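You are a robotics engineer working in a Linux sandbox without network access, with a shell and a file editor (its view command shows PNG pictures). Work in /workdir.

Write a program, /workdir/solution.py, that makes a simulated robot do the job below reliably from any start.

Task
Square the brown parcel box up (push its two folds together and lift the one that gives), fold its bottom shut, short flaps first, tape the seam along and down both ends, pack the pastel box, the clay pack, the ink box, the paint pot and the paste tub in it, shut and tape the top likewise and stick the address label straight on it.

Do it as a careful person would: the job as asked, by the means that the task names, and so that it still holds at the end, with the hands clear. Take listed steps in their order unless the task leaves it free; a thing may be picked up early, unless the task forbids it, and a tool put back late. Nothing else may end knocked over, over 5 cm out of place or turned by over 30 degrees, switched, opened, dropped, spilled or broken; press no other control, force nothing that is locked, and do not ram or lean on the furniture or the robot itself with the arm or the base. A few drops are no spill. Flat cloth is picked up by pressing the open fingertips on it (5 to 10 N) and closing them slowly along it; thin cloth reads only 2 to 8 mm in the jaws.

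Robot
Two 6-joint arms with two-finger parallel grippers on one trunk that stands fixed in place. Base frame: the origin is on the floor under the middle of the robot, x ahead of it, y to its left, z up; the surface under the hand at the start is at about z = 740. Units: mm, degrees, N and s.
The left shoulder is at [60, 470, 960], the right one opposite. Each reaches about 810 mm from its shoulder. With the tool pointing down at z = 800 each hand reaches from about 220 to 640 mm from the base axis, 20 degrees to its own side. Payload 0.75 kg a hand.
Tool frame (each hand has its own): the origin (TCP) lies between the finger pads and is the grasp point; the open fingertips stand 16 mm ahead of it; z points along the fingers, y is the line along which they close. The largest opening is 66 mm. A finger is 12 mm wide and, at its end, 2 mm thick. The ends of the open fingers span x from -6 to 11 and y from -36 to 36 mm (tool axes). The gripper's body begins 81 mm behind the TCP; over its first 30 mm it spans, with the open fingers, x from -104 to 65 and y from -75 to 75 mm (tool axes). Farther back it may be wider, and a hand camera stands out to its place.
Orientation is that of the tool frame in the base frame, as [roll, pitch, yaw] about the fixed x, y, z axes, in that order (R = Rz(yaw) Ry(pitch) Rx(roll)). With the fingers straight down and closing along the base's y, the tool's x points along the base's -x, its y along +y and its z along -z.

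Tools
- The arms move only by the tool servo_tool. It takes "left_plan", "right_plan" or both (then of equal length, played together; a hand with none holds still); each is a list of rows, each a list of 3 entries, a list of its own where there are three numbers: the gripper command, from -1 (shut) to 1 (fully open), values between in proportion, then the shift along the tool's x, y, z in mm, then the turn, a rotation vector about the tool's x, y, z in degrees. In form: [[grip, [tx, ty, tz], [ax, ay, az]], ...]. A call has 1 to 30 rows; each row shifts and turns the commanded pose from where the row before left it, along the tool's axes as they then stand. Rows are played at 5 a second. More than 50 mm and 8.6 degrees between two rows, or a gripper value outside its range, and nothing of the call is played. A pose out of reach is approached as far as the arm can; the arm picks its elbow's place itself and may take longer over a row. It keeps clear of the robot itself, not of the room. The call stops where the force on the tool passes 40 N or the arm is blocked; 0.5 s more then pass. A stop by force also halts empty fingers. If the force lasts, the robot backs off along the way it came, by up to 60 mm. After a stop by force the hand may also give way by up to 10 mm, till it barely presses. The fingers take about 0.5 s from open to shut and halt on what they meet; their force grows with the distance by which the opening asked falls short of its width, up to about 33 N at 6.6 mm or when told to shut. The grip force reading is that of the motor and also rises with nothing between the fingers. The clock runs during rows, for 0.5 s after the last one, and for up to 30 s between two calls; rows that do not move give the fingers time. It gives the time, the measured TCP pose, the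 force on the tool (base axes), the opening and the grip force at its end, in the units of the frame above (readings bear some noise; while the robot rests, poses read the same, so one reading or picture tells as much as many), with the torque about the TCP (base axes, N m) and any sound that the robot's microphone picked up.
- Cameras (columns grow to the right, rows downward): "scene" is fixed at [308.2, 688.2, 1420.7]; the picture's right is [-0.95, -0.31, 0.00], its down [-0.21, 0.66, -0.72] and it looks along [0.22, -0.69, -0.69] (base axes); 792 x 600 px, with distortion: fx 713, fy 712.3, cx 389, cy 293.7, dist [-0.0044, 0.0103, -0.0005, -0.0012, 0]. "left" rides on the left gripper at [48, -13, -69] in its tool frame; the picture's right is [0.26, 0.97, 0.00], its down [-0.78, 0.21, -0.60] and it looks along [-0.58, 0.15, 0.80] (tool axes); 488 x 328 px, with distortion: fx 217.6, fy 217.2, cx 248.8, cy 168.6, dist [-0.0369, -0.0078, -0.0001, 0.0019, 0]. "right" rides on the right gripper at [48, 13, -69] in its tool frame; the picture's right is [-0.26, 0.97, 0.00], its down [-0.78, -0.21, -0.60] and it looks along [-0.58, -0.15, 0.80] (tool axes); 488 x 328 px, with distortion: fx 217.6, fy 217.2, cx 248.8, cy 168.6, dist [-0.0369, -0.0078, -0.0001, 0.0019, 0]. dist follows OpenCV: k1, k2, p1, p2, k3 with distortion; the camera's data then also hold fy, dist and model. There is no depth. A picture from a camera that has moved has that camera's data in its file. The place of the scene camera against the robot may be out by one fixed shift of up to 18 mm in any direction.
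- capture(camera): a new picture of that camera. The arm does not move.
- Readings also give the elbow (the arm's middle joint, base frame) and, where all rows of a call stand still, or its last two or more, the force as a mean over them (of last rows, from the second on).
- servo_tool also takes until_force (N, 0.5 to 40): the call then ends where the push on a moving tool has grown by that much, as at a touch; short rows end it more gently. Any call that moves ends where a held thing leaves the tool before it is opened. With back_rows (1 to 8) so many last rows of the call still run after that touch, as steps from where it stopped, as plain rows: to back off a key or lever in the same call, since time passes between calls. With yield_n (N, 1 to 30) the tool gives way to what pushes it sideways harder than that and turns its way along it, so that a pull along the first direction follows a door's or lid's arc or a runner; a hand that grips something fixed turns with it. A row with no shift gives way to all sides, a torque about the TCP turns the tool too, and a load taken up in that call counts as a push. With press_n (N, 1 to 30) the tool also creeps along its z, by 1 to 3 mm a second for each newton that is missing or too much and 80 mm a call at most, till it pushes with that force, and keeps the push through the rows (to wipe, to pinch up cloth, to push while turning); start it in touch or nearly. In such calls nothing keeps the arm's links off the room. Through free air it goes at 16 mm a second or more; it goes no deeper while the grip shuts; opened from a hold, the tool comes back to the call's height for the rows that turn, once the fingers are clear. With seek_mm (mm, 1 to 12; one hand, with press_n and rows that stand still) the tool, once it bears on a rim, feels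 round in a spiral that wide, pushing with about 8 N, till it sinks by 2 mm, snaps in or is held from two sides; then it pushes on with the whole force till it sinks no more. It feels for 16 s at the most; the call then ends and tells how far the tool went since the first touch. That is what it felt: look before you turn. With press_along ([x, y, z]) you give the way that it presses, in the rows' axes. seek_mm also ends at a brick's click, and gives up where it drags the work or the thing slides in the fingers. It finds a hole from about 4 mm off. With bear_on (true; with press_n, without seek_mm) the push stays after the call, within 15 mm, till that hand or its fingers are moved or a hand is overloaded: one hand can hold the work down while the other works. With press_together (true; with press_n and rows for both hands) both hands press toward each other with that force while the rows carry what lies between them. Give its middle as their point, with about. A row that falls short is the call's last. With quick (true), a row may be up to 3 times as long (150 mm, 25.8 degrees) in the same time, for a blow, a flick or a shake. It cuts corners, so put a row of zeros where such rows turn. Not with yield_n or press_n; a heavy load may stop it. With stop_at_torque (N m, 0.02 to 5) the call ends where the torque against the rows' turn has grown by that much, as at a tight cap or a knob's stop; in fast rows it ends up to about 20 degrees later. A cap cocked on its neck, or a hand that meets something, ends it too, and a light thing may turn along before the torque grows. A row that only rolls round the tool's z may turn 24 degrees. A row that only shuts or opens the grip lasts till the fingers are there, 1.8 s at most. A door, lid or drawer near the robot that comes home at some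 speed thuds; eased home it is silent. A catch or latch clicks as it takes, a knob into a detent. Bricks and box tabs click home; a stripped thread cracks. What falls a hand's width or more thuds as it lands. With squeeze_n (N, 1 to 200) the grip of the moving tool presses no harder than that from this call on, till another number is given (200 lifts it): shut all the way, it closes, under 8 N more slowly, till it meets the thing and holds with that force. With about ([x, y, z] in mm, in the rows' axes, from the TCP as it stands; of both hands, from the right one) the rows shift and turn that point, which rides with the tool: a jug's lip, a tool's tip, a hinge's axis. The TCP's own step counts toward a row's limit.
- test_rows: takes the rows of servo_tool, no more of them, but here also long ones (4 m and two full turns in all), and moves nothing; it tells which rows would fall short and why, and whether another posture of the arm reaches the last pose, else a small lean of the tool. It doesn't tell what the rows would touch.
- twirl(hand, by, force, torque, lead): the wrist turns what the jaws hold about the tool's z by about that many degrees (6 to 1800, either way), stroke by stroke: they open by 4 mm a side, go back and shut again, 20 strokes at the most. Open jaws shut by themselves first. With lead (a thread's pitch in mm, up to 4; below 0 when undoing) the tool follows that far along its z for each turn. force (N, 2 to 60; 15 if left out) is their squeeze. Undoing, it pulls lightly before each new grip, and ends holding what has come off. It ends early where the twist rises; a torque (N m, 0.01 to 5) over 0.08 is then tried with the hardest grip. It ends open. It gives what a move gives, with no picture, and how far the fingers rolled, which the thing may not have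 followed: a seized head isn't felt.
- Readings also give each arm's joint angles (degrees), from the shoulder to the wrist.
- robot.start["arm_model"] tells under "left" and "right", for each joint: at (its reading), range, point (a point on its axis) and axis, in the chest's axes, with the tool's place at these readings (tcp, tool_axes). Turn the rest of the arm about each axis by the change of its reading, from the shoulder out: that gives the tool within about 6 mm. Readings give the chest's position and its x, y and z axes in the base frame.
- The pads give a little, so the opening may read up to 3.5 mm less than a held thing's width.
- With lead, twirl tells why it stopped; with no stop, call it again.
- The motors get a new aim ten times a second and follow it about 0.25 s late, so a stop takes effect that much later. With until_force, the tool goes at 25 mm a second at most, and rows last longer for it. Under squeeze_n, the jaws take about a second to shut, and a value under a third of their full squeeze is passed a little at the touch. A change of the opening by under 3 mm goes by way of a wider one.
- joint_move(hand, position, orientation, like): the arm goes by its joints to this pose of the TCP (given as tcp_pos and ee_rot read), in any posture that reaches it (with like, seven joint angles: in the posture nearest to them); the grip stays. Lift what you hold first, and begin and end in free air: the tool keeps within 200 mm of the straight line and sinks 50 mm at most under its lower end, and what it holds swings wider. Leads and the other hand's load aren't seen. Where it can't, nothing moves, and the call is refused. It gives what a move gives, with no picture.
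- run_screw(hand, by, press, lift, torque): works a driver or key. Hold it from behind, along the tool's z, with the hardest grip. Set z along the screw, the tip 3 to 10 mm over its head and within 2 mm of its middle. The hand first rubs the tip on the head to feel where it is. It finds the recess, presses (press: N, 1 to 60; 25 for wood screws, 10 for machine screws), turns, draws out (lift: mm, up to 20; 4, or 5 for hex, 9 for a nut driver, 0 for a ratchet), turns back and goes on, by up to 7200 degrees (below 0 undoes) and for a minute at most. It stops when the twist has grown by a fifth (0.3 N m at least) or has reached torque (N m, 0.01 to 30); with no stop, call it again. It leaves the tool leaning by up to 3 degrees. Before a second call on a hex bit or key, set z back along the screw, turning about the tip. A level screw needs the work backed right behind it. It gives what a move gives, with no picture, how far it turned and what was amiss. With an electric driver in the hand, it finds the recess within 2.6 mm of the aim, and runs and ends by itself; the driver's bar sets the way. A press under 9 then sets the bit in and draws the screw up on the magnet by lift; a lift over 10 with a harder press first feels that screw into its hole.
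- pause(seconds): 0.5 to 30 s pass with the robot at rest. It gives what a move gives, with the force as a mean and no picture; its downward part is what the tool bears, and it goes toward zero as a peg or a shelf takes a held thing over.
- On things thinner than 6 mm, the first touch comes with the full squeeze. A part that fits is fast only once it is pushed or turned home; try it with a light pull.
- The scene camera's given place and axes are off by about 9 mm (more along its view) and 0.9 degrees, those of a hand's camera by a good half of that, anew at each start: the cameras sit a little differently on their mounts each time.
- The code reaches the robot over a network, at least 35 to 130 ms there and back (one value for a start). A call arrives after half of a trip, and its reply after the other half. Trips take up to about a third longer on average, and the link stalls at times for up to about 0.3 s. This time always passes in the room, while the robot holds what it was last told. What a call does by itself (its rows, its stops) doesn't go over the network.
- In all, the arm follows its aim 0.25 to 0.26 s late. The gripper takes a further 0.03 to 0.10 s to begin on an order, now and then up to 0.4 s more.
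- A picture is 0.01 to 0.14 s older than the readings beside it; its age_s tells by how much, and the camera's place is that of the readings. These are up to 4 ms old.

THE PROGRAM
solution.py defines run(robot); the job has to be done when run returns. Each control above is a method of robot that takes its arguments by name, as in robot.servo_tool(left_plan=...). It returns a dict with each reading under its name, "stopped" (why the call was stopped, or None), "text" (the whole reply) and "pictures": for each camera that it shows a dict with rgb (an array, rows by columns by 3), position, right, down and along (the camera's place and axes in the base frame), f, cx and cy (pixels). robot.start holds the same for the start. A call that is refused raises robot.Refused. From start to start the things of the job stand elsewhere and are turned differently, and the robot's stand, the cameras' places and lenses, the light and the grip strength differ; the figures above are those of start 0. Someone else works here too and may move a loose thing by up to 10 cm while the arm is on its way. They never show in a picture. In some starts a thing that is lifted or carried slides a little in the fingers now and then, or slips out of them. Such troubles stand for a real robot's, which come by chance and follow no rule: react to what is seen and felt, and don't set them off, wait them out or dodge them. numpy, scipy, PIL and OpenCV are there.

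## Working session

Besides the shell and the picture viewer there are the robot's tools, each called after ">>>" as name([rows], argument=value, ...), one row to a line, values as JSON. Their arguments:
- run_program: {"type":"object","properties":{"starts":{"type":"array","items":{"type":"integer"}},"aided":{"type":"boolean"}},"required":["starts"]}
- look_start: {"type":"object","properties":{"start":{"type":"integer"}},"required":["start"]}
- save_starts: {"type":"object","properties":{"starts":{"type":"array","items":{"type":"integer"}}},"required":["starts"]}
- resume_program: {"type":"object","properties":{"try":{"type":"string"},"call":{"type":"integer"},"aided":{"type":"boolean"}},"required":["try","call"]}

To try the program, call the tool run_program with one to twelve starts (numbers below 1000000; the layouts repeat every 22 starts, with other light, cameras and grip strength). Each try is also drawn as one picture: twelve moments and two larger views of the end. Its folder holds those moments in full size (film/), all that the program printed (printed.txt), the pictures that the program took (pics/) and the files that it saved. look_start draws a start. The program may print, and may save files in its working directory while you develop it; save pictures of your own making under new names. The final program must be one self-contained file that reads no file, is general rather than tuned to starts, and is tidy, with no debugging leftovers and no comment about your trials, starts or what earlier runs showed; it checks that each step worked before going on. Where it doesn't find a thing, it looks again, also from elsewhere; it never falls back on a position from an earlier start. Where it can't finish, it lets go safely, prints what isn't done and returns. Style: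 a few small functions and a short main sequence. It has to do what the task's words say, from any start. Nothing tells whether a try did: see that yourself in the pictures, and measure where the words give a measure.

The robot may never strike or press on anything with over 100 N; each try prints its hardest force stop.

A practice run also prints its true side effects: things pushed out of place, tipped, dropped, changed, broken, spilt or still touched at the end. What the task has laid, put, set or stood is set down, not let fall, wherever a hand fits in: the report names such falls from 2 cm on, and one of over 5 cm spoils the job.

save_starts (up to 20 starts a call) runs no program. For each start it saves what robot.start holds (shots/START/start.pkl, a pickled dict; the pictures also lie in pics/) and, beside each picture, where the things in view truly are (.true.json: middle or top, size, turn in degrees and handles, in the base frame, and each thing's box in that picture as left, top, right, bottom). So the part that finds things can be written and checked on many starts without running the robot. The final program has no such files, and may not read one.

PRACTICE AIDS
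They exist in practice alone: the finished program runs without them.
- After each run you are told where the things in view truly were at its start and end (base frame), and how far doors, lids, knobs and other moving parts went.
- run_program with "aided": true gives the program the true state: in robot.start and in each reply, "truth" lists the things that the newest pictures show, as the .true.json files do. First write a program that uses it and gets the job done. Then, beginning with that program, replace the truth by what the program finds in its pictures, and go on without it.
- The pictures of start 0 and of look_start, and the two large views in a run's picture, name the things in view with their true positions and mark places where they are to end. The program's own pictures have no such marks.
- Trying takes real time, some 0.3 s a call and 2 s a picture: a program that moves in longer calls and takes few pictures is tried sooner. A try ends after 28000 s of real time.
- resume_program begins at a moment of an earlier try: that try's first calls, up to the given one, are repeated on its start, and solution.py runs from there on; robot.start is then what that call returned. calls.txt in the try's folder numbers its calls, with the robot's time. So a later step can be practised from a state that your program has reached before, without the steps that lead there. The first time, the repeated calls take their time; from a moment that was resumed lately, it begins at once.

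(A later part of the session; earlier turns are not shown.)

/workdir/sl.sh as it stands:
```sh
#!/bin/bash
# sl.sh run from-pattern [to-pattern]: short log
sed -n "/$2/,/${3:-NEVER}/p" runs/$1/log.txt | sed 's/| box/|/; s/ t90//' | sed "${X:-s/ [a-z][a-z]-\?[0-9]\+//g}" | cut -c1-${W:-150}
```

```bash
cd /workdir && cat src/f_tape.py
```

```text
# ---------------------------------------------------------------- folding the flaps

ASTRIDE = .5    # the opening at which the left fingers hold both long flaps


def on_flap(half, hinge, angle, r, off):
    """Distance from the box's middle, and height, of a point on the outer face of a flap folded in by angle."""
    return half - r * sin(angle) + (3.4 + off) * cos(angle), hinge + r * cos(angle) + (3.4 + off) * sin(angle) - 7


def fold_short_flaps(bot, top):
    """Crease both short flaps well past level; the left hand stays on the near one."""
    box = bot.box
    left, right = box.lean(-49, -8, -12), box.lean(22, -22, 90)

    def flaps(angle, force=0, off=0, left=left):
        u, z = on_flap(110, top - 8, angle, 56, off)
        return {"left": tip(box(-u, -8, z), left, SHUT, force * box.R @ vec(cos(angle), .045, -sin(angle))),
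                "right": tip(box(u, 4, z), right, SHUT, force * box.R @ vec(-cos(angle), -.045, -sin(angle)))}
    bot.go(left=tip(box(-160, -10, top + 131), left, SHUT), right=tip(box(138, 0, top + 106), right, SHUT))
    bot.move(**flaps(0, off=18))
    creasing = [flaps(angle, 3.5) for angle in (12, 35, 60, 85, 112 if top == BOTTOM else 106)]
    bot.move(step=8, **together(flaps(0), *creasing, flaps(98, 3.5, left=box.lean(-53, -8, -12))))
    bot.move(right=[flaps(85, 2)["right"], flaps(60)["right"], tip(box(60, -12, top + 71), right)])
    bot.box = Place(*box(9, 0, 0)[:2], box.yaw)


def fold_long_flaps(bot, top):
    """Fold the long flaps over the short ones, and end with the left fingers holding them down astride the seam."""
    box, hinge = bot.box, top - 4
    astride, left, right = box.lean(0, -3, 90), box.lean(-25, 15, 0), box.lean(15, -35, 90)

    def held_flap(angle, back=0, grip=None, push=None):
        T, z = box.R @ Rx(angle), vec(sin(68), 0, -cos(68))
        return To(box(-91, 80, hinge - 5) + T @ (vec(0, 1.7, 52) - back * z), T @ frame(z, x=-Z), grip, push)

    def right_flap(angle, force=0, u=10, off=0):
        v, z = on_flap(80, hinge, angle, 59 - 6 * sin(angle), off)
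        return tip(box(u, -v, z), right, SHUT, force * box.R @ vec(0, cos(angle), -sin(angle)))

    def outer_pad(v, z, u=-40, push=None):
        return tip(box(u, v, z) - 25 * np.sign(left[:, 1] @ box.v) * left[:, 1], left, ASTRIDE, push)

    def left_flap(angle, force=0, off=0):
        return outer_pad(*on_flap(80, hinge, angle, 58, off), push=force * box.R @ vec(0, -cos(angle), -sin(angle)))
    bot.move(right=tip(box(16, -14, hinge + 60), astride, OPEN))
    bot.settle("right")
    bot.move(step=8, right=[tip(box(u, -14, hinge + z), astride, push=-force * Z)
                            for u, z, force in ((15, 35, 0), (8, 15, 2), (2, -8, 3), (-5, -28, 5))])
    start = bot.aim("left").p
    bot.move(left=[To(start + box.R @ vec(-45, 0, 45), push=NONE), To(start + box.R @ vec(-135, 0, 115))])
    bot.move(left=held_flap(0, 70, .6))
    bot.move(left=held_flap(0))
    pinch_flap(bot, "left")
    bot.move(swing=4, left=[held_flap(0, push=-5 * Z), *(held_flap(angle, push=-7 * Z - 2 * box.v) for angle in (25, 49))])
    bot.move(right=To(box(0, -14, hinge - 2), grip=-.9, push=NONE))
    bot.move(right=[To(), tip(box(0, -15, hinge + 15), astride), tip(box(10, -20, hinge + 105), astride)])
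    bot.move(left=held_flap(54, push=-9 * Z), right=[tip(box(10, -110, hinge + 105), right, SHUT), right_flap(0, off=18)])
    stages = ((0, 0), (12, 4), (35, 4.5), (60, 4.5), (80, 4.5))
    bot.move(step=8, right=[*(right_flap(*stage) for stage in stages), right_flap(90, 6, 26, 2)],
             left=[To(push=-9 * Z - .7 * force * cos(angle) * box.v) for angle, force in stages])
    bot.move(left=held_flap(48, push=NONE))
    bot.grip("left", -.5)
    bot.move(left=[held_flap(42, 50), To(box(-150, 60, hinge + 120)), outer_pad(75, hinge + 100, -50), left_flap(30, off=15)])
    bot.move(step=8, left=[left_flap(*stage) for stage in ((35, 0), (55, 3), (75, 4.5), (92, 6))])
    bot.move(left=tip(box(-40, 0, hinge - 4), box.lean(-25, 0, 0), push=-10 * Z))
    bot.move(right=[tip(box(50, -60, hinge + 70), right, push=NONE), tip(box(60, -130, hinge + 130), right)])


def find_seam(bot, top):
    """The left camera looks along the seam that its fingers hold shut; lengthwise that view counts for little."""
    found = bot.eyes.fit(bot.eyes.snap("left"), Model(on_table(*lid(top, 0)), None, .25, .3), [bot.box.pose], (8, 8, 3))
    if found is None:
        raise Trouble("the long flaps do not meet")
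    seen = Place(*found)
    bot.box = Place(*seen(.7 * (seen.local(bot.box.origin)[0] - 3), 0, 0)[:2], seen.yaw)


# ---------------------------------------------------------------- taping

def gun_axes(swing):
    """The gun's axes in the tool's, its nose swung down between the fingers by so much."""
    return np.array([[cos(swing), 0, sin(swing)], [0, -1, 0], [sin(swing), 0, -cos(swing)]])


ROLLER = vec(194, -29, 10.5)     # from the grip on the gun's handle to its roller


def gun_handle(gun):
    """Where the lying gun is gripped, and at which heading: its own, as far as the wrist can turn."""
    p = gun(-46, -17, 0)
    return Place(*p[:2], min(gun.yaw, heading(p - SHOULDER["right"]) - 9))


def take_gun(bot):
    """Lift the lying gun by its handle, so that it comes to hang with its roller down."""
    find_gun(bot)
    handle = gun_handle(bot.gun)
    bot.go(right=To(handle(-25, 0, 195), handle.R @ gun_axes(15), OPEN))
    bot.move(right=To(handle(-15, 0, 135), handle.R @ gun_axes(-5)))
    bot.settle("right")
    found = bot.eyes.fit(bot.eyes.snap("right"), GUN, [bot.gun.pose], (5, 5, 2.5), 8)
    if found is None:
        raise Trouble("the tape gun is no longer where it was")
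    bot.gun, bot.gun_home = Place(*found), bot.gun_home or Place(*found)
    handle = gun_handle(bot.gun)
    bot.move(step=12, right=[To(handle(-5, 0, 85), handle.R @ gun_axes(5)), To(handle(0, 0, 24))])
    bot.settle("right")
    bot.grip("right", SHUT)
    if not 17 < bot.width("right") < 27:
        raise Trouble("the fingers missed the gun's handle")
    bot.put_down["right"] = partial(return_gun, bot)
    bot.move(step=15, squeeze=14, right=[To(handle(120 - 120 * cos(a), 0, 24 + 200 * sin(a))) for a in (15, 30, 45, 60, 70)])
    bot.move(squeeze=200, right=[To(), To(), To(handle(30, 0, 280)), To(R=handle.R @ gun_axes(25))])


def return_gun(bot):
    bot.gun, handle, bot.put_down["right"] = bot.gun_home, gun_handle(bot.gun_home), partial(return_gun, bot)
    bot.go(right=To(handle(12, 0, 264), handle.R @ gun_axes(15)))
    bot.move(right=To(handle(22, 0, 159)))
    bot.arm["right"].hold()
    bot.move(step=10, squeeze=200, right=[To(handle(192 - 200 * cos(a), 0, 27 + 200 * sin(a))) for a in (30, 20, 10, 0)])
    bot.grip("right", OPEN)
    del bot.put_down["right"]
    bot.move(right=[To(handle(-23, 0, 90)), To(handle(-38, 0, 225))])


def slide_gun_home(bot):
    """Gripped with the hand the other way round, the lying gun can be turned to any heading."""
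    def handle(gun, z, grip=None):
        return To(gun(-52, -17, z), gun.R @ DOWN, grip)
    bot.go(right=handle(bot.gun, 180, OPEN))
    bot.move(right=handle(bot.gun, 80))
    bot.settle("right")
    bot.move(step=12, right=handle(bot.gun, 30))
    bot.grip("right", SHUT)
    bot.gun = bot.gun_home
    bot.move(step=6, swing=3, right=handle(bot.gun, 31))
    bot.grip("right", OPEN)
    bot.move(right=handle(bot.gun, 180))


def straighten_gun(bot):
    """leave the tape gun as it lay"""
    for _ in range(2):
        find_gun(bot)
        if bot.gun.near(bot.gun_home.pose, 28, 15):
            return
        attempt(bot, slide_gun_home, hands=["right"])


class Roller:
    """The gun in the right hand, steered by its roller: u along the seam, z over the flaps, and its backward lean."""

    def __init__(self, bot, top):
        self.bot, self.top, self.lead = bot, top, NONE
        self.strength = bot.reply["right_finger_force"]
        self.tilt = self.press = self.widest = 0
        self.sits(49, 0, 0)

    def sits(self, swing, along, aside):
        self.seat, self.axes, self.arm = vec(swing, along, aside), gun_axes(swing), ROLLER + (along, 0, aside)
        self.bot.arm["right"].hold(self.axes @ self.arm, 2.2, self.axes @ vec(90, 10, 0))

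    def at(self):
        p, R = self.bot.pose("right")
        return self.bot.box.local(p + R @ self.axes @ self.arm) - self.top * Z

    def to(self, u, z, lean, push=NONE, v=0):
        box = self.bot.box
        R = box.R @ Ry(-lean) @ Rx(-self.tilt) @ ON_END
        return To(box(*self.lead + (u, v, self.top + z)) - R @ self.arm, R @ self.axes, None, box.R @ push)

    def roll(self, u, z, lean, push=NONE, step=6, **left):
        """Go on under a push, which takes the place of u or z but not beyond them, and make up for the lag across it."""
        free, goal, at = push == 0, vec(u, 0, z), self.at()
        goal, self.lead = np.where((goal - at) * push > 0, at, goal), self.lead * free
        self.bot.move(step=step, swing=3, right=self.to(goal[0], goal[2], lean, push), **left)
        self.lead = np.clip(self.lead + (goal - self.at()) * free * (.3, .6, .6), -20, 20)

    def face_wall(self, least, most, give):
        """Choose a push that the grip can bear, and by how much it may pry the fingers open."""
        self.press, self.widest = np.clip(self.strength * most / 33, least, most), self.bot.width("right") + give

    def on_wall(self, u, z, lean, step=4):
        self.roll(u, z, lean, -np.sign(u) * self.press * X, step)
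        if self.bot.width("right") > self.widest:
            self.press = max(self.press - .3, 2.3)


def lay_gun_aside(bot, roller):
    """Lift the roller clear of the box and put the gun back."""
    u, _, z = roller.at()
    u, roller.lead = u if z > 5 or abs(u) < 70 else max(u, 145) if u > 0 else min(u, -170), NONE
    bot.move(step=15, right=[roller.to(u, z + 10, 26 * (u < -100)), roller.to(u, 45, 5, v=-30)])
    bot.move(right=roller.to(0, 70, 0, v=-150))
    return_gun(bot)


def hold_of_gun(bot, roller):
    """Measure how the gun sits in the fingers, from the tape on its roller."""
    p, R = bot.pose("right")

    def tape(swing, along, aside):
        span = np.vstack([drum(28, -24, 24), cuboid(1, 1, -24, 24, -50, 55)]) + ROLLER + (along, 0, aside)
        return [p + span @ (R @ gun_axes(swing)).T]
    found = bot.eyes.fit(bot.eyes.snap("left"), Model(tape, "orange", .2, .3), [roller.seat], (5, 7, 4), 5)
    if found is None:
        raise Trouble("I cannot see the tape on the gun's roller")
    roller.sits(*found)


def up_the_far_end(bot, roller):
    """Stick the tape's end low on the far wall, which tells where the box ends, and roll up over the edge."""
    low = -36 if roller.top == BOTTOM else -43
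    roller.roll(140, low, -6, step=15)
    roller.roll(125, low, -6)
    roller.roll(116, low, -6, left=To(push=2 * bot.box.u - 12 * Z))
    roller.face_wall(3, 3.5, 1.9)
    roller.lead, bot.heard = roller.lead - 4 * Y, ""
    roller.on_wall(92, low, -6)
    for _ in range(3):
        roller.on_wall(92, low, -6)
        if "rip" in bot.heard:
            break
        roller.press += .3
    for z in (low + 9, -21, -12):
        roller.on_wall(92, z, -6)
    if "rip" not in bot.heard:
        raise Trouble("the tape does not catch on the box")
    bot.box, bot.heard = Place(*bot.box(roller.at()[0] - 107, 0, 0)[:2], bot.box.yaw), ""
    roller.on_wall(107, -3, -6)
    bot.move(step=4, right=[roller.to(103, 0, -6), roller.to(98, 24, -6)])
    roller.lead = vec(0, 2, 0)
    bot.move(step=4, right=[roller.to(94, 11, -6), roller.to(87, 10, -5, -3 * Z)], left=To(push=-12 * Z))


def on_the_flaps(roller, u, lean):
    """Roll on along the seam; if no tape comes off, the roller is running on its edge. Gives the roller's height."""
    rips, start = roller.bot.heard.count("rip"), roller.at()
    roller.roll(u, 9, lean, -7 * Z)
    at = roller.at()
    if at[2] < -3 or at[0] > u + 35:
        raise Trouble("the roller does not run on the flaps")
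    if start[0] - at[0] > 12 and roller.bot.heard.count("rip") == rips:
        roller.tilt = min(roller.tilt + 1.5, 4)
    return at[2]


def along_the_seam(bot, roller):
    """Roll along the seam and off the near edge, the left hand stepping aside half way. Gives the roller's height."""
    box, top = bot.box, roller.top
    roller.lead, roller.tilt = vec(0, 4, 0), 1
    for u, lean in ((80, -3), (62, 1), (42, 3)):
        on_the_flaps(roller, u, lean)
    aside = box.lean(-10, 40, -100)
    bot.move(left=[To(box(-60, 0, top + 54), push=NONE), tip(box(-30, 50, top + 39), aside, 0)])
    bot.move(step=10, left=[tip(box(-30, 48, top + 8), aside), tip(box(-30, 48, top + 3), aside, push=-10 * Z)])
    level = np.median([on_the_flaps(roller, u, 8) for u in (10, -20, -50, -78, -98)])
    bot.move(step=4, right=[roller.to(-112, level, 10, -6 * Z), roller.to(-126, level - 4, 12, -2 * Z)])
    return level


def down_the_near_end(bot, roller, level):
    """Lean the gun back, so that its blade is clear, and roll down the near wall."""
    roller.lead, roller.tilt = NONE, 2
    bot.move(step=5, swing=4, right=[roller.to(-134, level - 8, 16), roller.to(-135, level - 16, 60)])
    for _ in range(2):
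        roller.roll(-135, level - 26, 67)
    roller.roll(-124, level - 26, 67, left=To(push=-10 * Z - 2 * bot.box.u))
    roller.face_wall(2.5, 3.3, 1.1)
    for z in (32, 30, 41, 51):
        roller.on_wall(-105, level - z, 67)


def cut_off(bot, roller, level):
    """Tip the blade into the tape and take the gun away; tells whether the tape snapped."""
    bot.heard, roller.press = "", min(roller.press, 3)
    for lean in (57, 50, 44, 38, 32, 26):
        roller.on_wall(-102, level - 49, lean, 6)
        if "snap" in bot.heard and lean < 50:
            break
    roller.lead = NONE
    bot.move(step=8, right=[roller.to(-148, level - 48, lean), roller.to(-175, -25, 26)], left=To(push=-10 * Z))
    bot.move(right=[roller.to(-180, 45, 5, v=-30), roller.to(0, 70, 0, v=-150)],
             left=[To(bot.box(-30, 70, roller.top + 40), push=NONE), To(vec(330, 280, 1000))])
    return bot.heard.rfind("snap") > bot.heard.rfind("rip")


def run_tape(bot, top):
    """One strip up the far end, along the seam and down the near end."""
    roller = Roller(bot, top)
    bot.go(right=roller.to(160, 66, -2, v=-60))
    bot.put_down["right"] = partial(lay_gun_aside, bot, roller)
    for _ in range(2):
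        roller.roll(140, 24, 0, step=30)
        hold_of_gun(bot, roller)
    up_the_far_end(bot, roller)
    level = along_the_seam(bot, roller)
    torn = "snap" in bot.heard
    down_the_near_end(bot, roller, level)
    cut = cut_off(bot, roller, level)
    bot.put_down["right"] = partial(return_gun, bot)
    if torn or not cut:
        raise Trouble("the tape did not sound like one piece")


def tape_shows(bot, top):
    """Whether tape is seen all along the seam and down both ends: it is yellower than the card beside it."""
    def yellower(view, u, z):
        _, green, blue = view.colours([box(u, v, z) for v in (-52, -9, 9, 52)]).T
        return (green - blue)[1:3].min() - np.fmin(*(green - blue)[::3])
    box = bot.box
    bot.go(**{hand: viewpoint(hand, box(side * 225, -side * 90, 215 + top / 2), box(side * 110, 0, top), box.yaw + 60 + side * 90)
              for hand, side in SIDE.items()})
    bot.rest()
    ends = {side: bot.eyes.snap(hand) for hand, side in SIDE.items()}
    seam = [np.fmax.reduce([yellower(view, u, top) for view in (*bot.views, *ends.values())]) for u in range(-100, 101, 20)]
    walls = [yellower(view, side * 114, top - 28) for side, view in ends.items()]
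    bot.note("tape", np.round(seam + walls, 2) * 100, [[z for z in range(8, 90, 4) if yellower(view, side * 114, top - z) > .08][-1:] for side, view in ends.items()])
    return not any(value < .15 for value in seam) and not any(value < .08 for value in walls)


def hold_seam(bot, top):
    """Put the left fingers back astride the seam."""
    box, R = bot.box, bot.box.lean(-25, 0, 0)
    bot.go(left=tip(box(-50, 0, top + 90), R, OPEN))
    bot.move(step=10, left=[tip(box(-40, 0, top + 5), R), tip(box(-40, 0, top - 6), R, ASTRIDE, -10 * Z)])


def tape_seam(bot, top, place, model):
    """Tape the seam that the left hand holds shut, and go over it again if need be."""
    for tries_left in (3, 2, 1, 0):
        if not any(attempt(bot, take_gun, hands=["right"]) for _ in range(4)):
            raise Trouble("I cannot get hold of the tape gun")
        went_well = attempt(bot, run_tape, top, hands=["right"])
        if bot.aim("left").grip == ASTRIDE:
            continue
        if went_well:
            attempt(bot, return_gun, hands=["right"])
        else:
            let_go(bot, ["left"])
        find_box(bot, model, top)
        if (went_well or not tries_left) and tape_shows(bot, top):
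            return
        if tries_left:
            if not bot.box.near(place.pose, 30, 9):
                slide_box(bot, place, model, top)
            hold_seam(bot, top)
    raise Trouble("the tape does not stick from end to end")


def fold_flaps(bot, top):
    fold_short_flaps(bot, top)
    fold_long_flaps(bot, top)
    find_seam(bot, top)


def fold_shut(bot, top, place, walls):
    for _ in range(3):
        if attempt(bot, fold_flaps, top):
            return
        find_box(bot, walls, top)
        if not bot.box.near(place.pose, 30, 9):
            slide_box(bot, place, walls, top)
    raise Trouble("the flaps do not lie down")


def fold_bottom(bot):
    """fold the bottom shut"""
    fold_shut(bot, BOTTOM, FOLDING, UPTURNED_WALLS)


def tape_bottom(bot):
    """tape the bottom"""
    tape_seam(bot, BOTTOM, FOLDING, UPTURNED_BOX)


def fold_top(bot):
    """fold the top shut"""
    fold_shut(bot, TOP, SHUTTING, WALLS)


def tape_top(bot):
    """tape the top"""
    tape_seam(bot, TOP, SHUTTING, PARCEL)
```

```bash
cd /workdir && cat t6.py | head -40; cat t19.py; ls runs/096_start58 runs/096_start58/pics | head -60
```

```text
from t3 import *
k=0
for run in sys.argv[1:]:
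  for f in sorted(glob.glob(f'runs/{run}/ov/*.pkl')):
    if 'tape_shows' not in pickle.load(open(f,'rb'))['where']: continue
    d,a,v=load(f);box=d['box'];top=B.TOP if d['T']['box']['centre'][2]<800 else B.BOTTOM;s=B.SIDE[d['cam']];im=v.rgb[:,:,::-1].copy()
    for z in (8,16,24,32,40):
        P=[box(s*114,w,top-z) for w in(-52,-9,9,52)];c=v.colours(P);print(f[5:],z,I(np.nan_to_num(100*(c[:,1]-c[:,2]))),I(np.nan_to_num(100*(c[:,1]-c[0,1])))) if z in(16,32) else 0
        for p in v.pixels(v.local(np.array(P))): cv2.circle(im,tuple(I(p).tolist()),1,(0,255,0),-1)
    cv2.imwrite(f'v/e{k}.png',im);k+=1
import sys,re,pickle
import dev
for d in sys.argv[1:]:
    o=''
    for l in open(d+'/log.txt'):
        m=re.match(r'#(\d+) (\w+):(\d+) .*? w([\d.]+).*RO\[(.*?)\].*foot(-?\d+) t(\d+)',l)
        if m:
            u,v,z=m[5].split()
            if m[2]=='run_tape' and m[3]=='3': o+=f'\n{d[-2:]} #{m[1]}'
            elif m[2] in('up_the_far_end','down_the_near_end') and int(m[3])>=7 or (m[2],m[3])==('cut_off','4'): o+=f' {u},{z}/{float(m[4])-22:.0f}'
            elif m[2]=='on_the_flaps': o+='.'
        elif 'heard' in l and o: o+=''.join(w[0].upper() for w in re.findall('rip|snap|thud',l))
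        elif 'PRINT' in l and o: o+=' !'+l[33:60]
        elif 'NOTE tape' in l: o+=l[-22:-1]
    print('\n'.join(o.strip().split('\n')[:3]))
runs/096_start58:
calls.txt
film
film.png
fold_bottom.pkl
log.txt
make_room.pkl
open_up.pkl
ov
pics
printed.txt
solution.py
square_up.pkl
stand_on_end.pkl
survey.pkl
tape_bottom.pkl

runs/096_start58/pics:
000_left.json
000_left.png
000_right.json
000_right.png
000_scene.json
000_scene.png
001_left.json
001_left.png
002_right.json
002_right.png
007_right.json
007_right.png
012_left.json
012_left.png
013_right.json
013_right.png
017_left.json
017_left.png
018_right.json
018_right.png
023_left.json
023_left.png
024_right.json
024_right.png
048_left.json
048_left.png
049_right.json
049_right.png
067_left.json
067_left.png
068_right.json
068_right.png
088_left.json
088_left.png
089_right.json
089_right.png
109_left.json
109_left.png
110_right.json
110_right.png
137_left.json
137_left.png
```

```bash
cd /workdir && cat /tmp/src_092/f_tape.py | sed -n '/^class Roller/,/^def tape_shows/p'
```

```text
class Roller:
    """The gun in the right hand, steered by its roller: u along the seam, z over the flaps, and its backward lean."""

    def __init__(self, bot, top):
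        self.bot, self.top, self.lead = bot, top, NONE
        self.sits(49, 0, 0)

    def sits(self, swing, along, aside):
        self.seat, self.axes, self.arm = vec(swing, along, aside), gun_axes(swing), ROLLER + (along, 0, aside)
        self.bot.arm["right"].hold(self.axes @ self.arm, 2.2, self.axes @ vec(90, 10, 0))

    def at(self):
        p, R = self.bot.pose("right")
        return self.bot.box.local(p + R @ self.axes @ self.arm) - self.top * Z

    def to(self, u, z, lean, push=NONE, v=0):
        box = self.bot.box
        R = box.R @ Ry(-lean) @ ON_END
        return To(box(*self.lead + (u, v, self.top + z)) - R @ self.arm, R @ self.axes, None, box.R @ push)

    def roll(self, u, z, lean, push=NONE, step=6, **left):
        """Go on under a push, which takes the place of u or z but not beyond them, and make up for the lag across it."""
        free, goal, at = push == 0, vec(u, 0, z), self.at()
        goal, self.lead = np.where((goal - at) * push > 0, at, goal), self.lead * free
        self.bot.move(step=step, swing=3, right=self.to(goal[0], goal[2], lean, push), **left)
        self.lead = np.clip(self.lead + (goal - self.at()) * free * (.3, .6, .6), -20, 20)


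def lay_gun_aside(bot, roller):
    """Lift the roller clear of the box and put the gun back."""
    u, _, z = roller.at()
    u, roller.lead = u + 40 * np.sign(u) * (z < 5), NONE
    bot.move(step=15, right=[roller.to(u, z + 10, 26 * (u < -100)), roller.to(u, 45, 5, v=-30)])
    bot.move(right=roller.to(0, 70, 0, v=-150))
    return_gun(bot)


def hold_of_gun(bot, roller):
    """Measure how the gun sits in the fingers, from the tape on its roller."""
    p, R = bot.pose("right")

    def tape(swing, along, aside):
        span = np.vstack([drum(28, -24, 24), cuboid(1, 1, -24, 24, -50, 55)]) + ROLLER + (along, 0, aside)
        return [p + span @ (R @ gun_axes(swing)).T]
    found = bot.eyes.fit(bot.eyes.snap("left"), Model(tape, "orange", .2, .3), [roller.seat], (5, 7, 4), 5)
    if found is None:
        raise Trouble("I cannot see the tape on the gun's roller")
    roller.sits(*found)


def up_the_far_end(bot, roller):
    """Stick the tape's end low on the far wall, which tells where the box ends, and roll up over the edge."""
    roller.roll(140, -46, -6, step=15)
    roller.roll(125, -46, -6)
    roller.roll(116, -46, -6, left=To(push=2 * bot.box.u - 12 * Z))
    roller.lead, bot.heard = roller.lead - 4 * Y, ""
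    for z in (-46, -46, -34, -22, -12):
        roller.roll(92, z, -6, -3.5 * X, step=4)
    if "rip" not in bot.heard:
        raise Trouble("the tape does not catch on the box")
    bot.box, bot.heard = Place(*bot.box(roller.at()[0] - 107, 0, 0)[:2], bot.box.yaw), ""
    roller.roll(107, -3, -6, -3.5 * X, step=4)
    bot.move(step=4, right=[roller.to(103, 0, -6), roller.to(98, 24, -6)])
    roller.lead = vec(0, 2, 0)
    bot.move(step=4, right=[roller.to(94, 11, -6), roller.to(87, 10, -5, -3 * Z)], left=To(push=-12 * Z))


def on_the_flaps(roller, u, lean):
    """Roll on along the seam. Gives the roller's height."""
    roller.roll(u, 9, lean, -7 * Z)
    at = roller.at()
    if at[2] < -3 or at[0] > u + 35:
        raise Trouble("the roller does not run on the flaps")
    return at[2]


def along_the_seam(bot, roller):
    """Roll along the seam and off the near edge, the left hand stepping aside half way. Gives the roller's height."""
    box, top = bot.box, roller.top
    roller.lead = vec(0, 4, 0)
    for u, lean in ((80, -3), (62, 1), (42, 3)):
        on_the_flaps(roller, u, lean)
    aside = box.lean(-10, 40, -100)
    bot.move(left=[To(box(-60, 0, top + 54), push=NONE), tip(box(-30, 50, top + 39), aside, 0)])
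    bot.move(step=10, left=[tip(box(-30, 48, top + 8), aside), tip(box(-30, 48, top + 3), aside, push=-10 * Z)])
    level = np.median([on_the_flaps(roller, u, 8) for u in (10, -20, -50, -78, -98)])
    bot.move(step=4, right=[roller.to(-112, level, 10, -6 * Z), roller.to(-126, level - 4, 12, -2 * Z)])
    return level


def down_the_near_end(bot, roller, level):
    """Lean the gun back, so that its blade is clear, and roll down the near wall."""
    roller.lead = NONE
    bot.move(step=5, swing=4, right=[roller.to(-134, level - 8, 16), roller.to(-135, level - 16, 60)])
    for _ in range(2):
        roller.roll(-135, level - 26, 67)
    roller.roll(-124, level - 26, 67, left=To(push=-10 * Z - 2 * bot.box.u))
    for z in (32, 30, 42, 54):
        roller.roll(-105, level - z, 67, 3.5 * X, step=4)


def cut_off(bot, roller, level):
    """Tip the blade into the tape and take the gun away; tells whether the tape snapped."""
    bot.heard = ""
    for lean in (57, 50, 44, 38, 32, 26):
        roller.roll(-102, level - 52, lean, 3 * X)
        if "snap" in bot.heard and lean < 50:
            break
    roller.lead = NONE
    bot.move(step=8, right=[roller.to(-148, level - 48, lean), roller.to(-175, -25, 26)], left=To(push=-10 * Z))
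    bot.move(right=[roller.to(-180, 45, 5, v=-30), roller.to(0, 70, 0, v=-150)],
             left=[To(bot.box(-30, 70, roller.top + 40), push=NONE), To(vec(330, 280, 1000))])
    return "snap" in bot.heard


def run_tape(bot, top):
    """One strip up the far end, along the seam and down the near end."""
    roller = Roller(bot, top)
    bot.go(right=roller.to(160, 66, -2, v=-60))
    bot.put_down["right"] = partial(lay_gun_aside, bot, roller)
    for _ in range(2):
        roller.roll(140, 24, 0, step=30)
        hold_of_gun(bot, roller)
    up_the_far_end(bot, roller)
    level = along_the_seam(bot, roller)
    torn = "snap" in bot.heard
    down_the_near_end(bot, roller, level)
    cut = cut_off(bot, roller, level)
    return_gun(bot)
    if torn or not cut:
        raise Trouble("the tape did not sound like one piece")


def tape_shows(bot, top):
```

```bash
cd /workdir && NOMALLOC=1 python3 t19.py runs/096_start{58,77,78,66,68,72,81,82,69,71,51} 2>&1 | cut -c1-420
```

```text
58 #127 111,-29/1R 104,-34/1R 102,-29/1 102,-21/1R 99,-10/2 105,-2/2R 96,25/-0R 90,15/-0.R.R.R.R.R.R.R. -129,-8/-0 -129,-8/-0 -128,-24/-0 -128,-34/-0 -123,-35/0 -117,-33/1S -112,-33/19. -1. 14.] [[] [64]]
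58 #197 117,-28/1R 112,-35/2R 110,-29/1 107,-22/1 105,-12/2R 107,-3/2 96,21/-0R 91,16/-0.R.R.R.R.R.R.R. -122,-6/0 -119,-12/0 -117,-21/0 -115,-34/0 -106,-32/2S -101,-32/2 -101,-32/22. -1. 12.] [[] [64]]
58 #268 116,-28/1R 112,-35/2R 108,-30/2 107,-22/2R 107,-11/2 107,-3/2 95,23/-0R 92,16/-0.R.R.RR.R.R.R.R. -123,-11/-0 -119,-11/0 -118,-23/1 -116,-31/1 -108,-34/1S -103,-33/1 -103,-33/1 60. 1. 7.] [[] [64]]
77 #147 112,-29/1R 107,-34/2R 102,-28/2 101,-23/2R 100,-9/2 107,-6/2 97,25/-0R 91,15/-1.R.R.R.R.R.R.R. -121,-14/0 -118,-13/1 -117,-22/1 -115,-34/1 -108,-34/1S -103,-34/1 -103,-35/12. -1. 15.] [[] [64]]
77 #218 112,-28/1R 107,-34/2R 103,-29/2 102,-22/2R 102,-9/2 107,-2/2 93,24/-0R 90,16/-0.R.R.R.R.R.R.R. -120,-11/-0 -118,-13/0 -117,-22/0 -116,-36/0 -108,-33/1 -102,-34/1S -101,-35/15. -0. 17.] [[] [64]]
77 #289 112,-29/1R 109,-35/1R 104,-28/2 101,-21/2 100,-13/2R 107,-2/2 93,22/-0R 91,15/-0R..R.R.R.R.R.R. -117,-10/0 -115,-12/0 -112,-24/0 -108,-36/1 -100,-35/1S -96,-35/1 -96,-36/161. 4. 10.] [[] [64]]
78 #148 107,-31/1R 100,-33/1 98,-29/1 98,-21/2R 98,-10/2 107,-1/2 97,21/0R 92,14/0.R.R.R.R.R.R.R.RR -134,-14/0 -134,-15/0 -134,-25/0 -134,-37/-0 -130,-36/0 -125,-37/0S -119,-38/1 -1. 17.] [[20] [40]]
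78 #219 115,-28/1R 109,-34/2R 107,-30/2 105,-23/2R 104,-11/2 105,-3/2 98,23/0R 94,14/-0.R.R.R.R.R.R.R. -122,-12/0 -122,-13/-0 -120,-25/0 -120,-36/0 -113,-35/0 -106,-34/1S -105,-35/1 -0. 21.] [[20] [64]]
78 #290 116,-27/1R 109,-34/1 108,-31/2 106,-21/2R 105,-9/2 106,-3/2 97,20/0R 94,14/0.R.R.R.R.R.R.R. -121,-15/0 -119,-16/0 -118,-24/0 -117,-34/0 -112,-34/1 -103,-35/1S -100,-34/2 -1. 17.] [[16] [64]]
66 #128R 110,-32/0R 105,-32/1R 102,-30/2 102,-21/2 101,-12/2R 107,-1/2 98,21/-0R 94,15/-0.R.R.R.R.R.R.R.R -130,-11/0 -130,-11/0R -130,-24/0R -130,-36/0 -127,-35/0 -122,-34/0S -117,-35/1 54. 25.] [[56] [68]]
66 #394R 114,-36/0SR 109,-40/1 105,-37/1SR 105,-21/1 105,-12/1R 107,-4/1 93,21/-0R 91,17/-0.R.R.R.R.R.R.R.R -129,-7/-0 -128,-8/-0R -128,-23/-0R -128,-33/-0 -125,-33/-0 -123,-32/0 -118,-32/0S -118,-32/0 49. 21.] [[88] [88]]
68 #147R 107,-32/0 101,-33/1 98,-30/1R 98,-22/1 98,-11/1R 107,-2/1 98,20/-0R 94,18/-0.R.R.R.R.R.R.R. -134,-11/0 -133,-11/0R -133,-23/0 -133,-33/0R -130,-33/0 -125,-32/0S -118,-33/1 58. 22.] [[56] [64]] !stopped in row 2 (left hand
68 #449R 117,-37/0SR 113,-42/1SR 109,-36/1R 108,-22/1 108,-13/1R 107,-4/1 95,23/-0R 93,18/-0.R.R.R.R.R.R.R.R -128,-10/-0 -127,-14/-0 -126,-21/0R -126,-31/0SR -121,-33/1 -116,-32/1S -114,-34/1 47. 21.] [[88] [88]]
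72 #148R 108,-31/1 103,-31/1 102,-28/1 101,-21/1 102,-13/1R 107,-3/1 96,24/-1R 92,15/-1.R.R.R.R.R.R.R.R -133,-10/-0 -133,-10/-0R -133,-23/-0 -133,-31/-0R -131,-32/-0R -127,-32/0 -122,-33/0S -120,-32/1 50. 21.] [[56] [48]]
72 #434R 119,-36/0SR 114,-42/0SR 111,-36/1 109,-22/1 107,-12/1R 107,-2/1 98,21/-0RR 94,17/-0.R.R.R.R.R.R.R.R -127,-9/-0 -127,-10/-0R -127,-20/-0 -127,-31/-0 -124,-33/-0R -121,-31/-0 -117,-34/0SRS -115,-33/0 46. 18.] [[88] [88]]
81 #147R 116,-29/0 111,-34/0 106,-30/1 105,-23/1R 105,-13/1 107,-2/1 98,23/-0R 93,14/-0R.R.R.R.R.R.R..RR -132,-12/-0 -131,-12/-0R -132,-24/-0R -131,-37/-0 -128,-36/0 -124,-35/0 -118,-35/1S -117,-35/1 53. 18.] [[60] [44]] !I cannot find the ink box.

81 #458R 118,-35/0SR 114,-42/1SR 109,-36/1R 108,-22/1 108,-12/1R 107,-3/1 95,20/-0R 91,16/-0.R.R.R.R.R.R.R. -126,-10/-0 -126,-10/-0R -124,-23/-0R -124,-35/-0SR -121,-35/0SR -119,-32/-0S -115,-32/0 45. 19.] [[88] [88]]
82 #201R 113,-28/0 106,-34/1 106,-30/1 104,-20/1R 103,-11/1 106,-2/1 96,19/-0R 92,12/-0.R.R.R.R.R.R.R. -122,-12/-0R -120,-16/-0 -120,-25/-0R -120,-35/-0 -115,-37/0 -110,-35/0S -107,-35/1 51. 17.] [[60] [44]]
82 #483R 117,-37/0 110,-40/1 107,-37/1R 107,-20/1R 107,-13/1 107,-1/1 95,19/-0R 92,12/-0.R.R.R.R.R.R.R. -121,-13/-0 -120,-17/-0 -119,-28/-0 -119,-36/-0 -116,-36/-0 -114,-35/-0S -111,-35/0 -0. 22.] [[88] [88]]
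82 #554R 117,-36/1 115,-41/1 114,-35/1R 113,-22/1R 113,-12/1 107,-4/1 94,21/0R 88,14/-0.R.R.R.R.R.R.R. -121,-10/-0 -119,-14/-0 -118,-23/-0 -118,-34/-0 -114,-32/-0 -111,-31/-0S -107,-32/0. 0. 25.] [[88] [88]]
69 #149 109,-28/0R 102,-34/1R 100,-29/1 100,-22/1 96,-12/2R 106,-3/2 94,27/-0R 90,16/-1.R.R.R.R.R.R.R. -132,-9/-0 -132,-10/-0 -131,-23/-0 -131,-33/-0 -126,-33/0 -119,-33/1S -116,-31/157. 1. 20.] [[] [56]]
69 #220R 114,-29/0 106,-35/2 106,-32/2R 105,-18/2 106,-12/2R 107,-3/2R 96,21/-0R 93,17/-0.R.R.R.R.R..R. !the roller does not run on S
69 #279 116,-27/1R 110,-35/1R 107,-29/2 107,-23/2R 107,-8/2 107,-2/2 98,19/0R 95,17/0R.R.R.R.R.R..R. !the roller does not run on RS
71 #148R 114,-28/0R 109,-34/1R 108,-29/1 108,-19/1R 107,-11/1 107,-3/1 98,18/-0R 93,16/-0.R.R.R.R.R... !the roller does not run on RS
71 #207R 118,-29/1R 113,-34/1 109,-30/1 109,-22/1R 109,-8/1 107,-2/1 99,20/-0R 94,15/-0.R.R.R.R.R..R. !the roller does not run on RS
71 #277R 119,-28/0R 116,-34/1R 112,-30/1 109,-22/1 110,-14/1R 107,-1/1 99,21/-0R 95,16/-0R.R.R.R.R.R..R. !the roller does not run on RS
51 #147R 107,-28/1R 102,-36/1R 99,-30/2 98,-23/2R 97,-9/2 107,-2/2 94,18/0R 92,12/-0.R.R.R.R.R.R.R. -119,-15/0 -116,-15/0 -113,-26/1 -111,-37/1 -106,-39/1 -102,-39/1S -102,-40/159. 0. 21.] [[] [68]]
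51 #216 115,-28/1R 107,-35/2 106,-30/2 105,-21/2R 105,-10/2 107,-3/2 96,23/-0R 96,11/-0.R.R.R.R.R.R.R.R -112,-15/0 -109,-16/0 -106,-30/1 -102,-38/1 -95,-39/1S -92,-39/1 -92,-39/2. 0. 26.] [[16] [72]]
51 #287 116,-28/1R 110,-35/1 105,-28/2 105,-24/2 104,-9/2 107,-1/2 96,22/-0SR 91,11/-0.R.R.R.R.R.R..R -111,-15/0 -109,-17/0 -106,-27/0 -104,-38/1 -95,-39/1 -92,-39/1S -92,-40/1 !the tape did not sound like
```

```bash
cd /workdir && NOMALLOC=1 python3 t6.py 096_start58 096_start78 096_start66 2>&1 | cut -c1-120 | head -50
```

```text
096_start58/ov/180.pkl 16 [44 46 44 43] [ 0  2 -4  2]
096_start58/ov/180.pkl 32 [45 44 46 44] [  0   0 -13   1]
096_start58/ov/181.pkl 16 [59 72 62 54] [ 0  8 13 13]
096_start58/ov/181.pkl 32 [62 87 74 57] [ 0  6  9 10]
096_start58/ov/250.pkl 16 [45 41 45 44] [ 0 -1 -3  2]
096_start58/ov/250.pkl 32 [47 44 49 44] [  0  -1 -13   1]
096_start58/ov/251.pkl 16 [60 73 57 58] [ 0  4 13 11]
096_start58/ov/251.pkl 32 [60 83 75 60] [0 4 5 9]
096_start58/ov/321.pkl 16 [43 43 45 42] [ 0  2 -2  3]
096_start58/ov/321.pkl 32 [45 43 49 46] [  0   0 -14   1]
096_start58/ov/322.pkl 16 [60 73 55 59] [ 0  7 17 14]
096_start58/ov/322.pkl 32 [62 80 65 53] [0 1 6 8]
096_start58/ov/391.pkl 16 [43 45 48 45] [ 0  3 -1  5]
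096_start58/ov/391.pkl 32 [44 45 45 48] [  0   2 -12   3]
096_start58/ov/392.pkl 16 [56 71 54 59] [ 0  7 16 13]
096_start58/ov/392.pkl 32 [57 78 67 59] [ 0  3  9 12]
096_start78/ov/201.pkl 16 [38 91 95 40] [  0 -17 -22   3]
096_start78/ov/201.pkl 32 [38 37 40 40] [ 0 -2 -8  0]
096_start78/ov/202.pkl 16 [58 83 77 57] [0 4 6 8]
096_start78/ov/202.pkl 32 [58 84 69 56] [ 0  6 10  9]
096_start78/ov/272.pkl 16 [38 90 77 38] [  0 -18 -17   2]
096_start78/ov/272.pkl 32 [41 37 41 39] [ 0 -1 -7  2]
096_start78/ov/273.pkl 16 [59 78 74 58] [0 4 7 8]
096_start78/ov/273.pkl 32 [61 83 72 58] [ 0  5 10  8]
096_start78/ov/343.pkl 16 [39 77 71 39] [  0 -14 -13   2]
096_start78/ov/343.pkl 32 [39 39 38 40] [ 0 -1 -7  1]
096_start78/ov/344.pkl 16 [60 77 73 56] [0 3 5 8]
096_start78/ov/344.pkl 32 [60 84 75 56] [ 0  5 12  7]
096_start78/ov/425.pkl 16 [39 69 89 40] [  0 -11 -20   0]
096_start78/ov/425.pkl 32 [40 39 39 42] [ 0  1 -7  3]
096_start78/ov/426.pkl 16 [58 89 75 56] [0 1 6 9]
096_start78/ov/426.pkl 32 [59 85 77 63] [ 0  5 11  9]
096_start66/ov/181.pkl 16 [ 50 108 109  49] [  0 -17 -18   4]
096_start66/ov/181.pkl 32 [ 47 105 110  47] [  0 -15 -23   5]
096_start66/ov/182.pkl 16 [57 83 77 58] [ 0  5  9 12]
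096_start66/ov/182.pkl 32 [62 79 85 58] [ 0  4  9 10]
096_start66/ov/448.pkl 16 [ 47 106 106  50] [  0 -13 -13   7]
096_start66/ov/448.pkl 32 [ 46 103  95  52] [  0 -11 -10   6]
096_start66/ov/449.pkl 16 [60 85 81 59] [0 3 6 7]
096_start66/ov/449.pkl 32 [58 82 79 57] [0 1 3 2]
```

```bash
cd /workdir && python3 -c "
import cv2,numpy as np
ims=[cv2.imread(f'v/e{k}.png') for k in (0,1,8,9,16,17)]
cv2.imwrite('v/ee.png',np.vstack([np.hstack(ims[0:2]),np.hstack(ims[2:4]),np.hstack(ims[4:6])]))"; W=260 ./sl.sh 096_start58 139 160 | head -50
```

```text
#61 stand_up:16 t139 r:[384 -122 963] e[0 0 1] F[-5 -4 -3] w2.6 |[432 28 878] y179
#62 stand_up:17 t140 r:[385 -122 959] e[1 0 1] F[0 0 1] w2.6 |[432 29 874] y179
#63 stand_up:17 t141 r:[385 -121 954] e[1 0 1] F[0 0 2] w2.6 |[432 29 868] y179 t91
#64 stand_up:17 t142 r:[383 -117 952] e[-1 4 5] F[-1 2 10] w2.6 |[432 32 867] y179
#65 stand_up:17 t143 r:[383 -116 952] e[-2 6 10] F[-1 1 14] w2.6 |[432 34 866] y179
#66 stand_up:18 t144 r:[385 -120 944] e[1 1 2] F[-1 -1 1] w52.9 |[432 33 866] y179
#67 stand_up:19 t145 r:[372 -126 1037] e[1 1 2] F[0 1 -2] w52.9 |[432 33 866] y179
#68 look:2 t149 l:[361 118 1064] e[2 1 -1] F[1 0 2] w65.9 r:[357 -203 1065] e[-1 -2 0] F[4 1 0] w66.3 |[432 33 866] y179
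 fit STANDING_BOX #70 left ok q0.71 n159 s73 x[403.4 -34.3 -1.1 69.4] err[2. 8.5 -0.1 0.4] 0.2s
 fit STANDING_BOX #71 right ok q0.79 n144 s78 x[402.4 -35.8 -1.1 69.4] err[1. 6.9 -0.1 0.4] 0.1s
== square_up #71 real 251
#72 shear:5 t155 l:[352 55 1039] e[0 0 0] F[-4 5 -4] w52.5 r:[359 -123 1041] e[-1 2 2] F[-3 -4 -3] w52.8 |[432 33 866] y179
#73 shear:6 t156 r:[359 -126 1036] e[0 -1 -2] F[-1 1 2] w52.8 |[432 33 866] y179
#74 shear:6 t157 r:[360 -124 1039] e[0 1 1] F[-3 -4 -3] w52.8 |[432 33 866] y179
#75 shear:7 t160 l:[354 46 946] e[2 0 1] F[1 -1 2] w52.5 r:[376 -115 946] e[1 1 1] F[0 1 2] w52.8 |[432 33 866] y179
 #139 heard: rip
#139 up_the_far_end:15 t277 F[-1 -6 -8] w23.7 RO[99 1 -10] p3.0 ld[0 -1 0] gun[174 -5 121] foot-33
#140 up_the_far_end:19 t278 F[5 -2 -6] w23.8 RO[105 1 -2] p3.0 ld[0 -1 -1] gun[179 -4 130] foot-25 t89
 #141 heard: rip
#141 up_the_far_end:20 t280 F[2 1 -4] w21.5 RO[96 0 25] p2.7 ld[0 -2 -1] gun[161 -5 154] foot-5 t89
 #142 heard: rip
#142 up_the_far_end:22 t282 F[7 4 5] w21.5 l:[382 -63 918] e[5 6 10] F[4 -3 13] w49.4 RO[90 2 15] p2.7 ld[0 2 0] gun[152 -5 146] foot-12 t89
#143 on_the_flaps:3 t284 F[-1 0 0] w21.5 RO[88 -4 15] p2.7 ld[0 4 0] gun[142 -6 149] foot-7 t87
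 #144 heard: rip
#144 on_the_flaps:3 t286 F[5 3 8] w21.5 RO[71 -1 15] p2.7 ld[-2 6 0] gun[115 -3 153] foot-4 t86
 #145 heard: rip
#145 on_the_flaps:3 t288 F[5 3 6] w21.5 RO[47 0 16] p2.7 ld[-5 7 0] gun[87 -1 154] foot-5 t86
#146 along_the_seam:7 t292 l:[410 -21 960] e[1 1 5] F[-7 6 -1] w32.4 RO[43 1 16] p2.7 ld[-7 7 0] gun[83 -1 154] foot-4 t86
#147 along_the_seam:8 t294 l:[411 -20 924] e[3 3 5] F[1 -3 21] w31.4 RO[43 1 16] p2.7 ld[-7 7 0] gun[83 -1 154] foot-4 t86
 #148 heard: rip
#148 on_the_flaps:3 t297 F[4 4 6] w21.5 RO[9 1 16] p2.7 ld[-7 7 0] gun[37 -1 157] foot-5 t86
 #149 heard: rip
#149 on_the_flaps:3 t298 F[3 4 6] w21.5 RO[-19 1 16] p2.7 ld[-6 6 0] gun[7 -1 157] foot-6 t86
 #150 heard: rip
#150 on_the_flaps:3 t300 F[4 3 6] w21.5 RO[-50 2 17] p2.7 ld[-7 5 0] gun[-23 -2 157] foot-5 t87
 #151 heard: rip
#151 on_the_flaps:3 t302 F[-1 -5 4] w21.5 RO[-77 2 16] p2.7 ld[-7 4 0] gun[-51 -2 157] foot-6 t87
 #152 heard: rip
#152 on_the_flaps:3 t303 F[0 -5 3] w21.5 RO[-98 1 17] p2.7 ld[-7 3 0] gun[-72 -3 157] foot-6 t86
#153 along_the_seam:10 t306 F[-2 -5 -6] w21.5 RO[-134 0 10] p2.7 ld[-7 3 0] gun[-116 -4 151] foot-13 t86
#154 down_the_near_end:3 t313 F[1 -8 -5] w21.5 RO[-131 6 8] p2.7 ld[0 0 0] gun[-214 -1 120] foot-18
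#155 down_the_near_end:3 t314 F[1 -9 -5] w21.5 RO[-134 7 12] p2.7 ld[0 0 0] gun[-229 -2 115] foot-14 t91
#156 down_the_near_end:5 t316 F[1 -9 -4] w21.5 RO[-136 9 3] p2.7 ld[0 0 0] gun[-243 0 93] foot-23 t91
#157 down_the_near_end:5 t317 F[-1 11 -6] w21.5 RO[-136 3 -7] p2.7 ld[0 -6 -7] gun[-244 -6 83] foot-32 t91
#158 down_the_near_end:6 t318 F[-4 12 -6] w21.5 l:[411 -19 924] e[3 4 5] F[-1 0 17] w30.4 RO[-129 2 -10] p2.7 ld[1 -7 -9] gun[-236 -8 81] foot-35 t92
#159 down_the_near_end:9 t319 F[0 -7 -4] w21.5 RO[-129 -1 -8] p2.5 ld[0 -9 -9] gun[-236 -10 80] foot-37 t92
#160 down_the_near_end:9 t320 F[-2 2 -2] w21.6 RO[-129 -1 -8] p2.5 ld[0 -8 -13] gun[-236 -10 80] foot-37 t93
#169 return_gun:3 t340 F[1 0 -2] w22.1 RO[359 -111 -115] p2.3 ld[0 0 0] gun[252 -139 -38] foot-146 t33
#170 return_gun:5 t343 r:[440 -346 754] e[0 5 3] F[0 0 1] w22.0 |[454 -16 866] y145
#171 return_gun:6 t345 r:[441 -345 754] e[0 6 2] F[1 -1 1] w65.8 |[454 -16 866] y145
```

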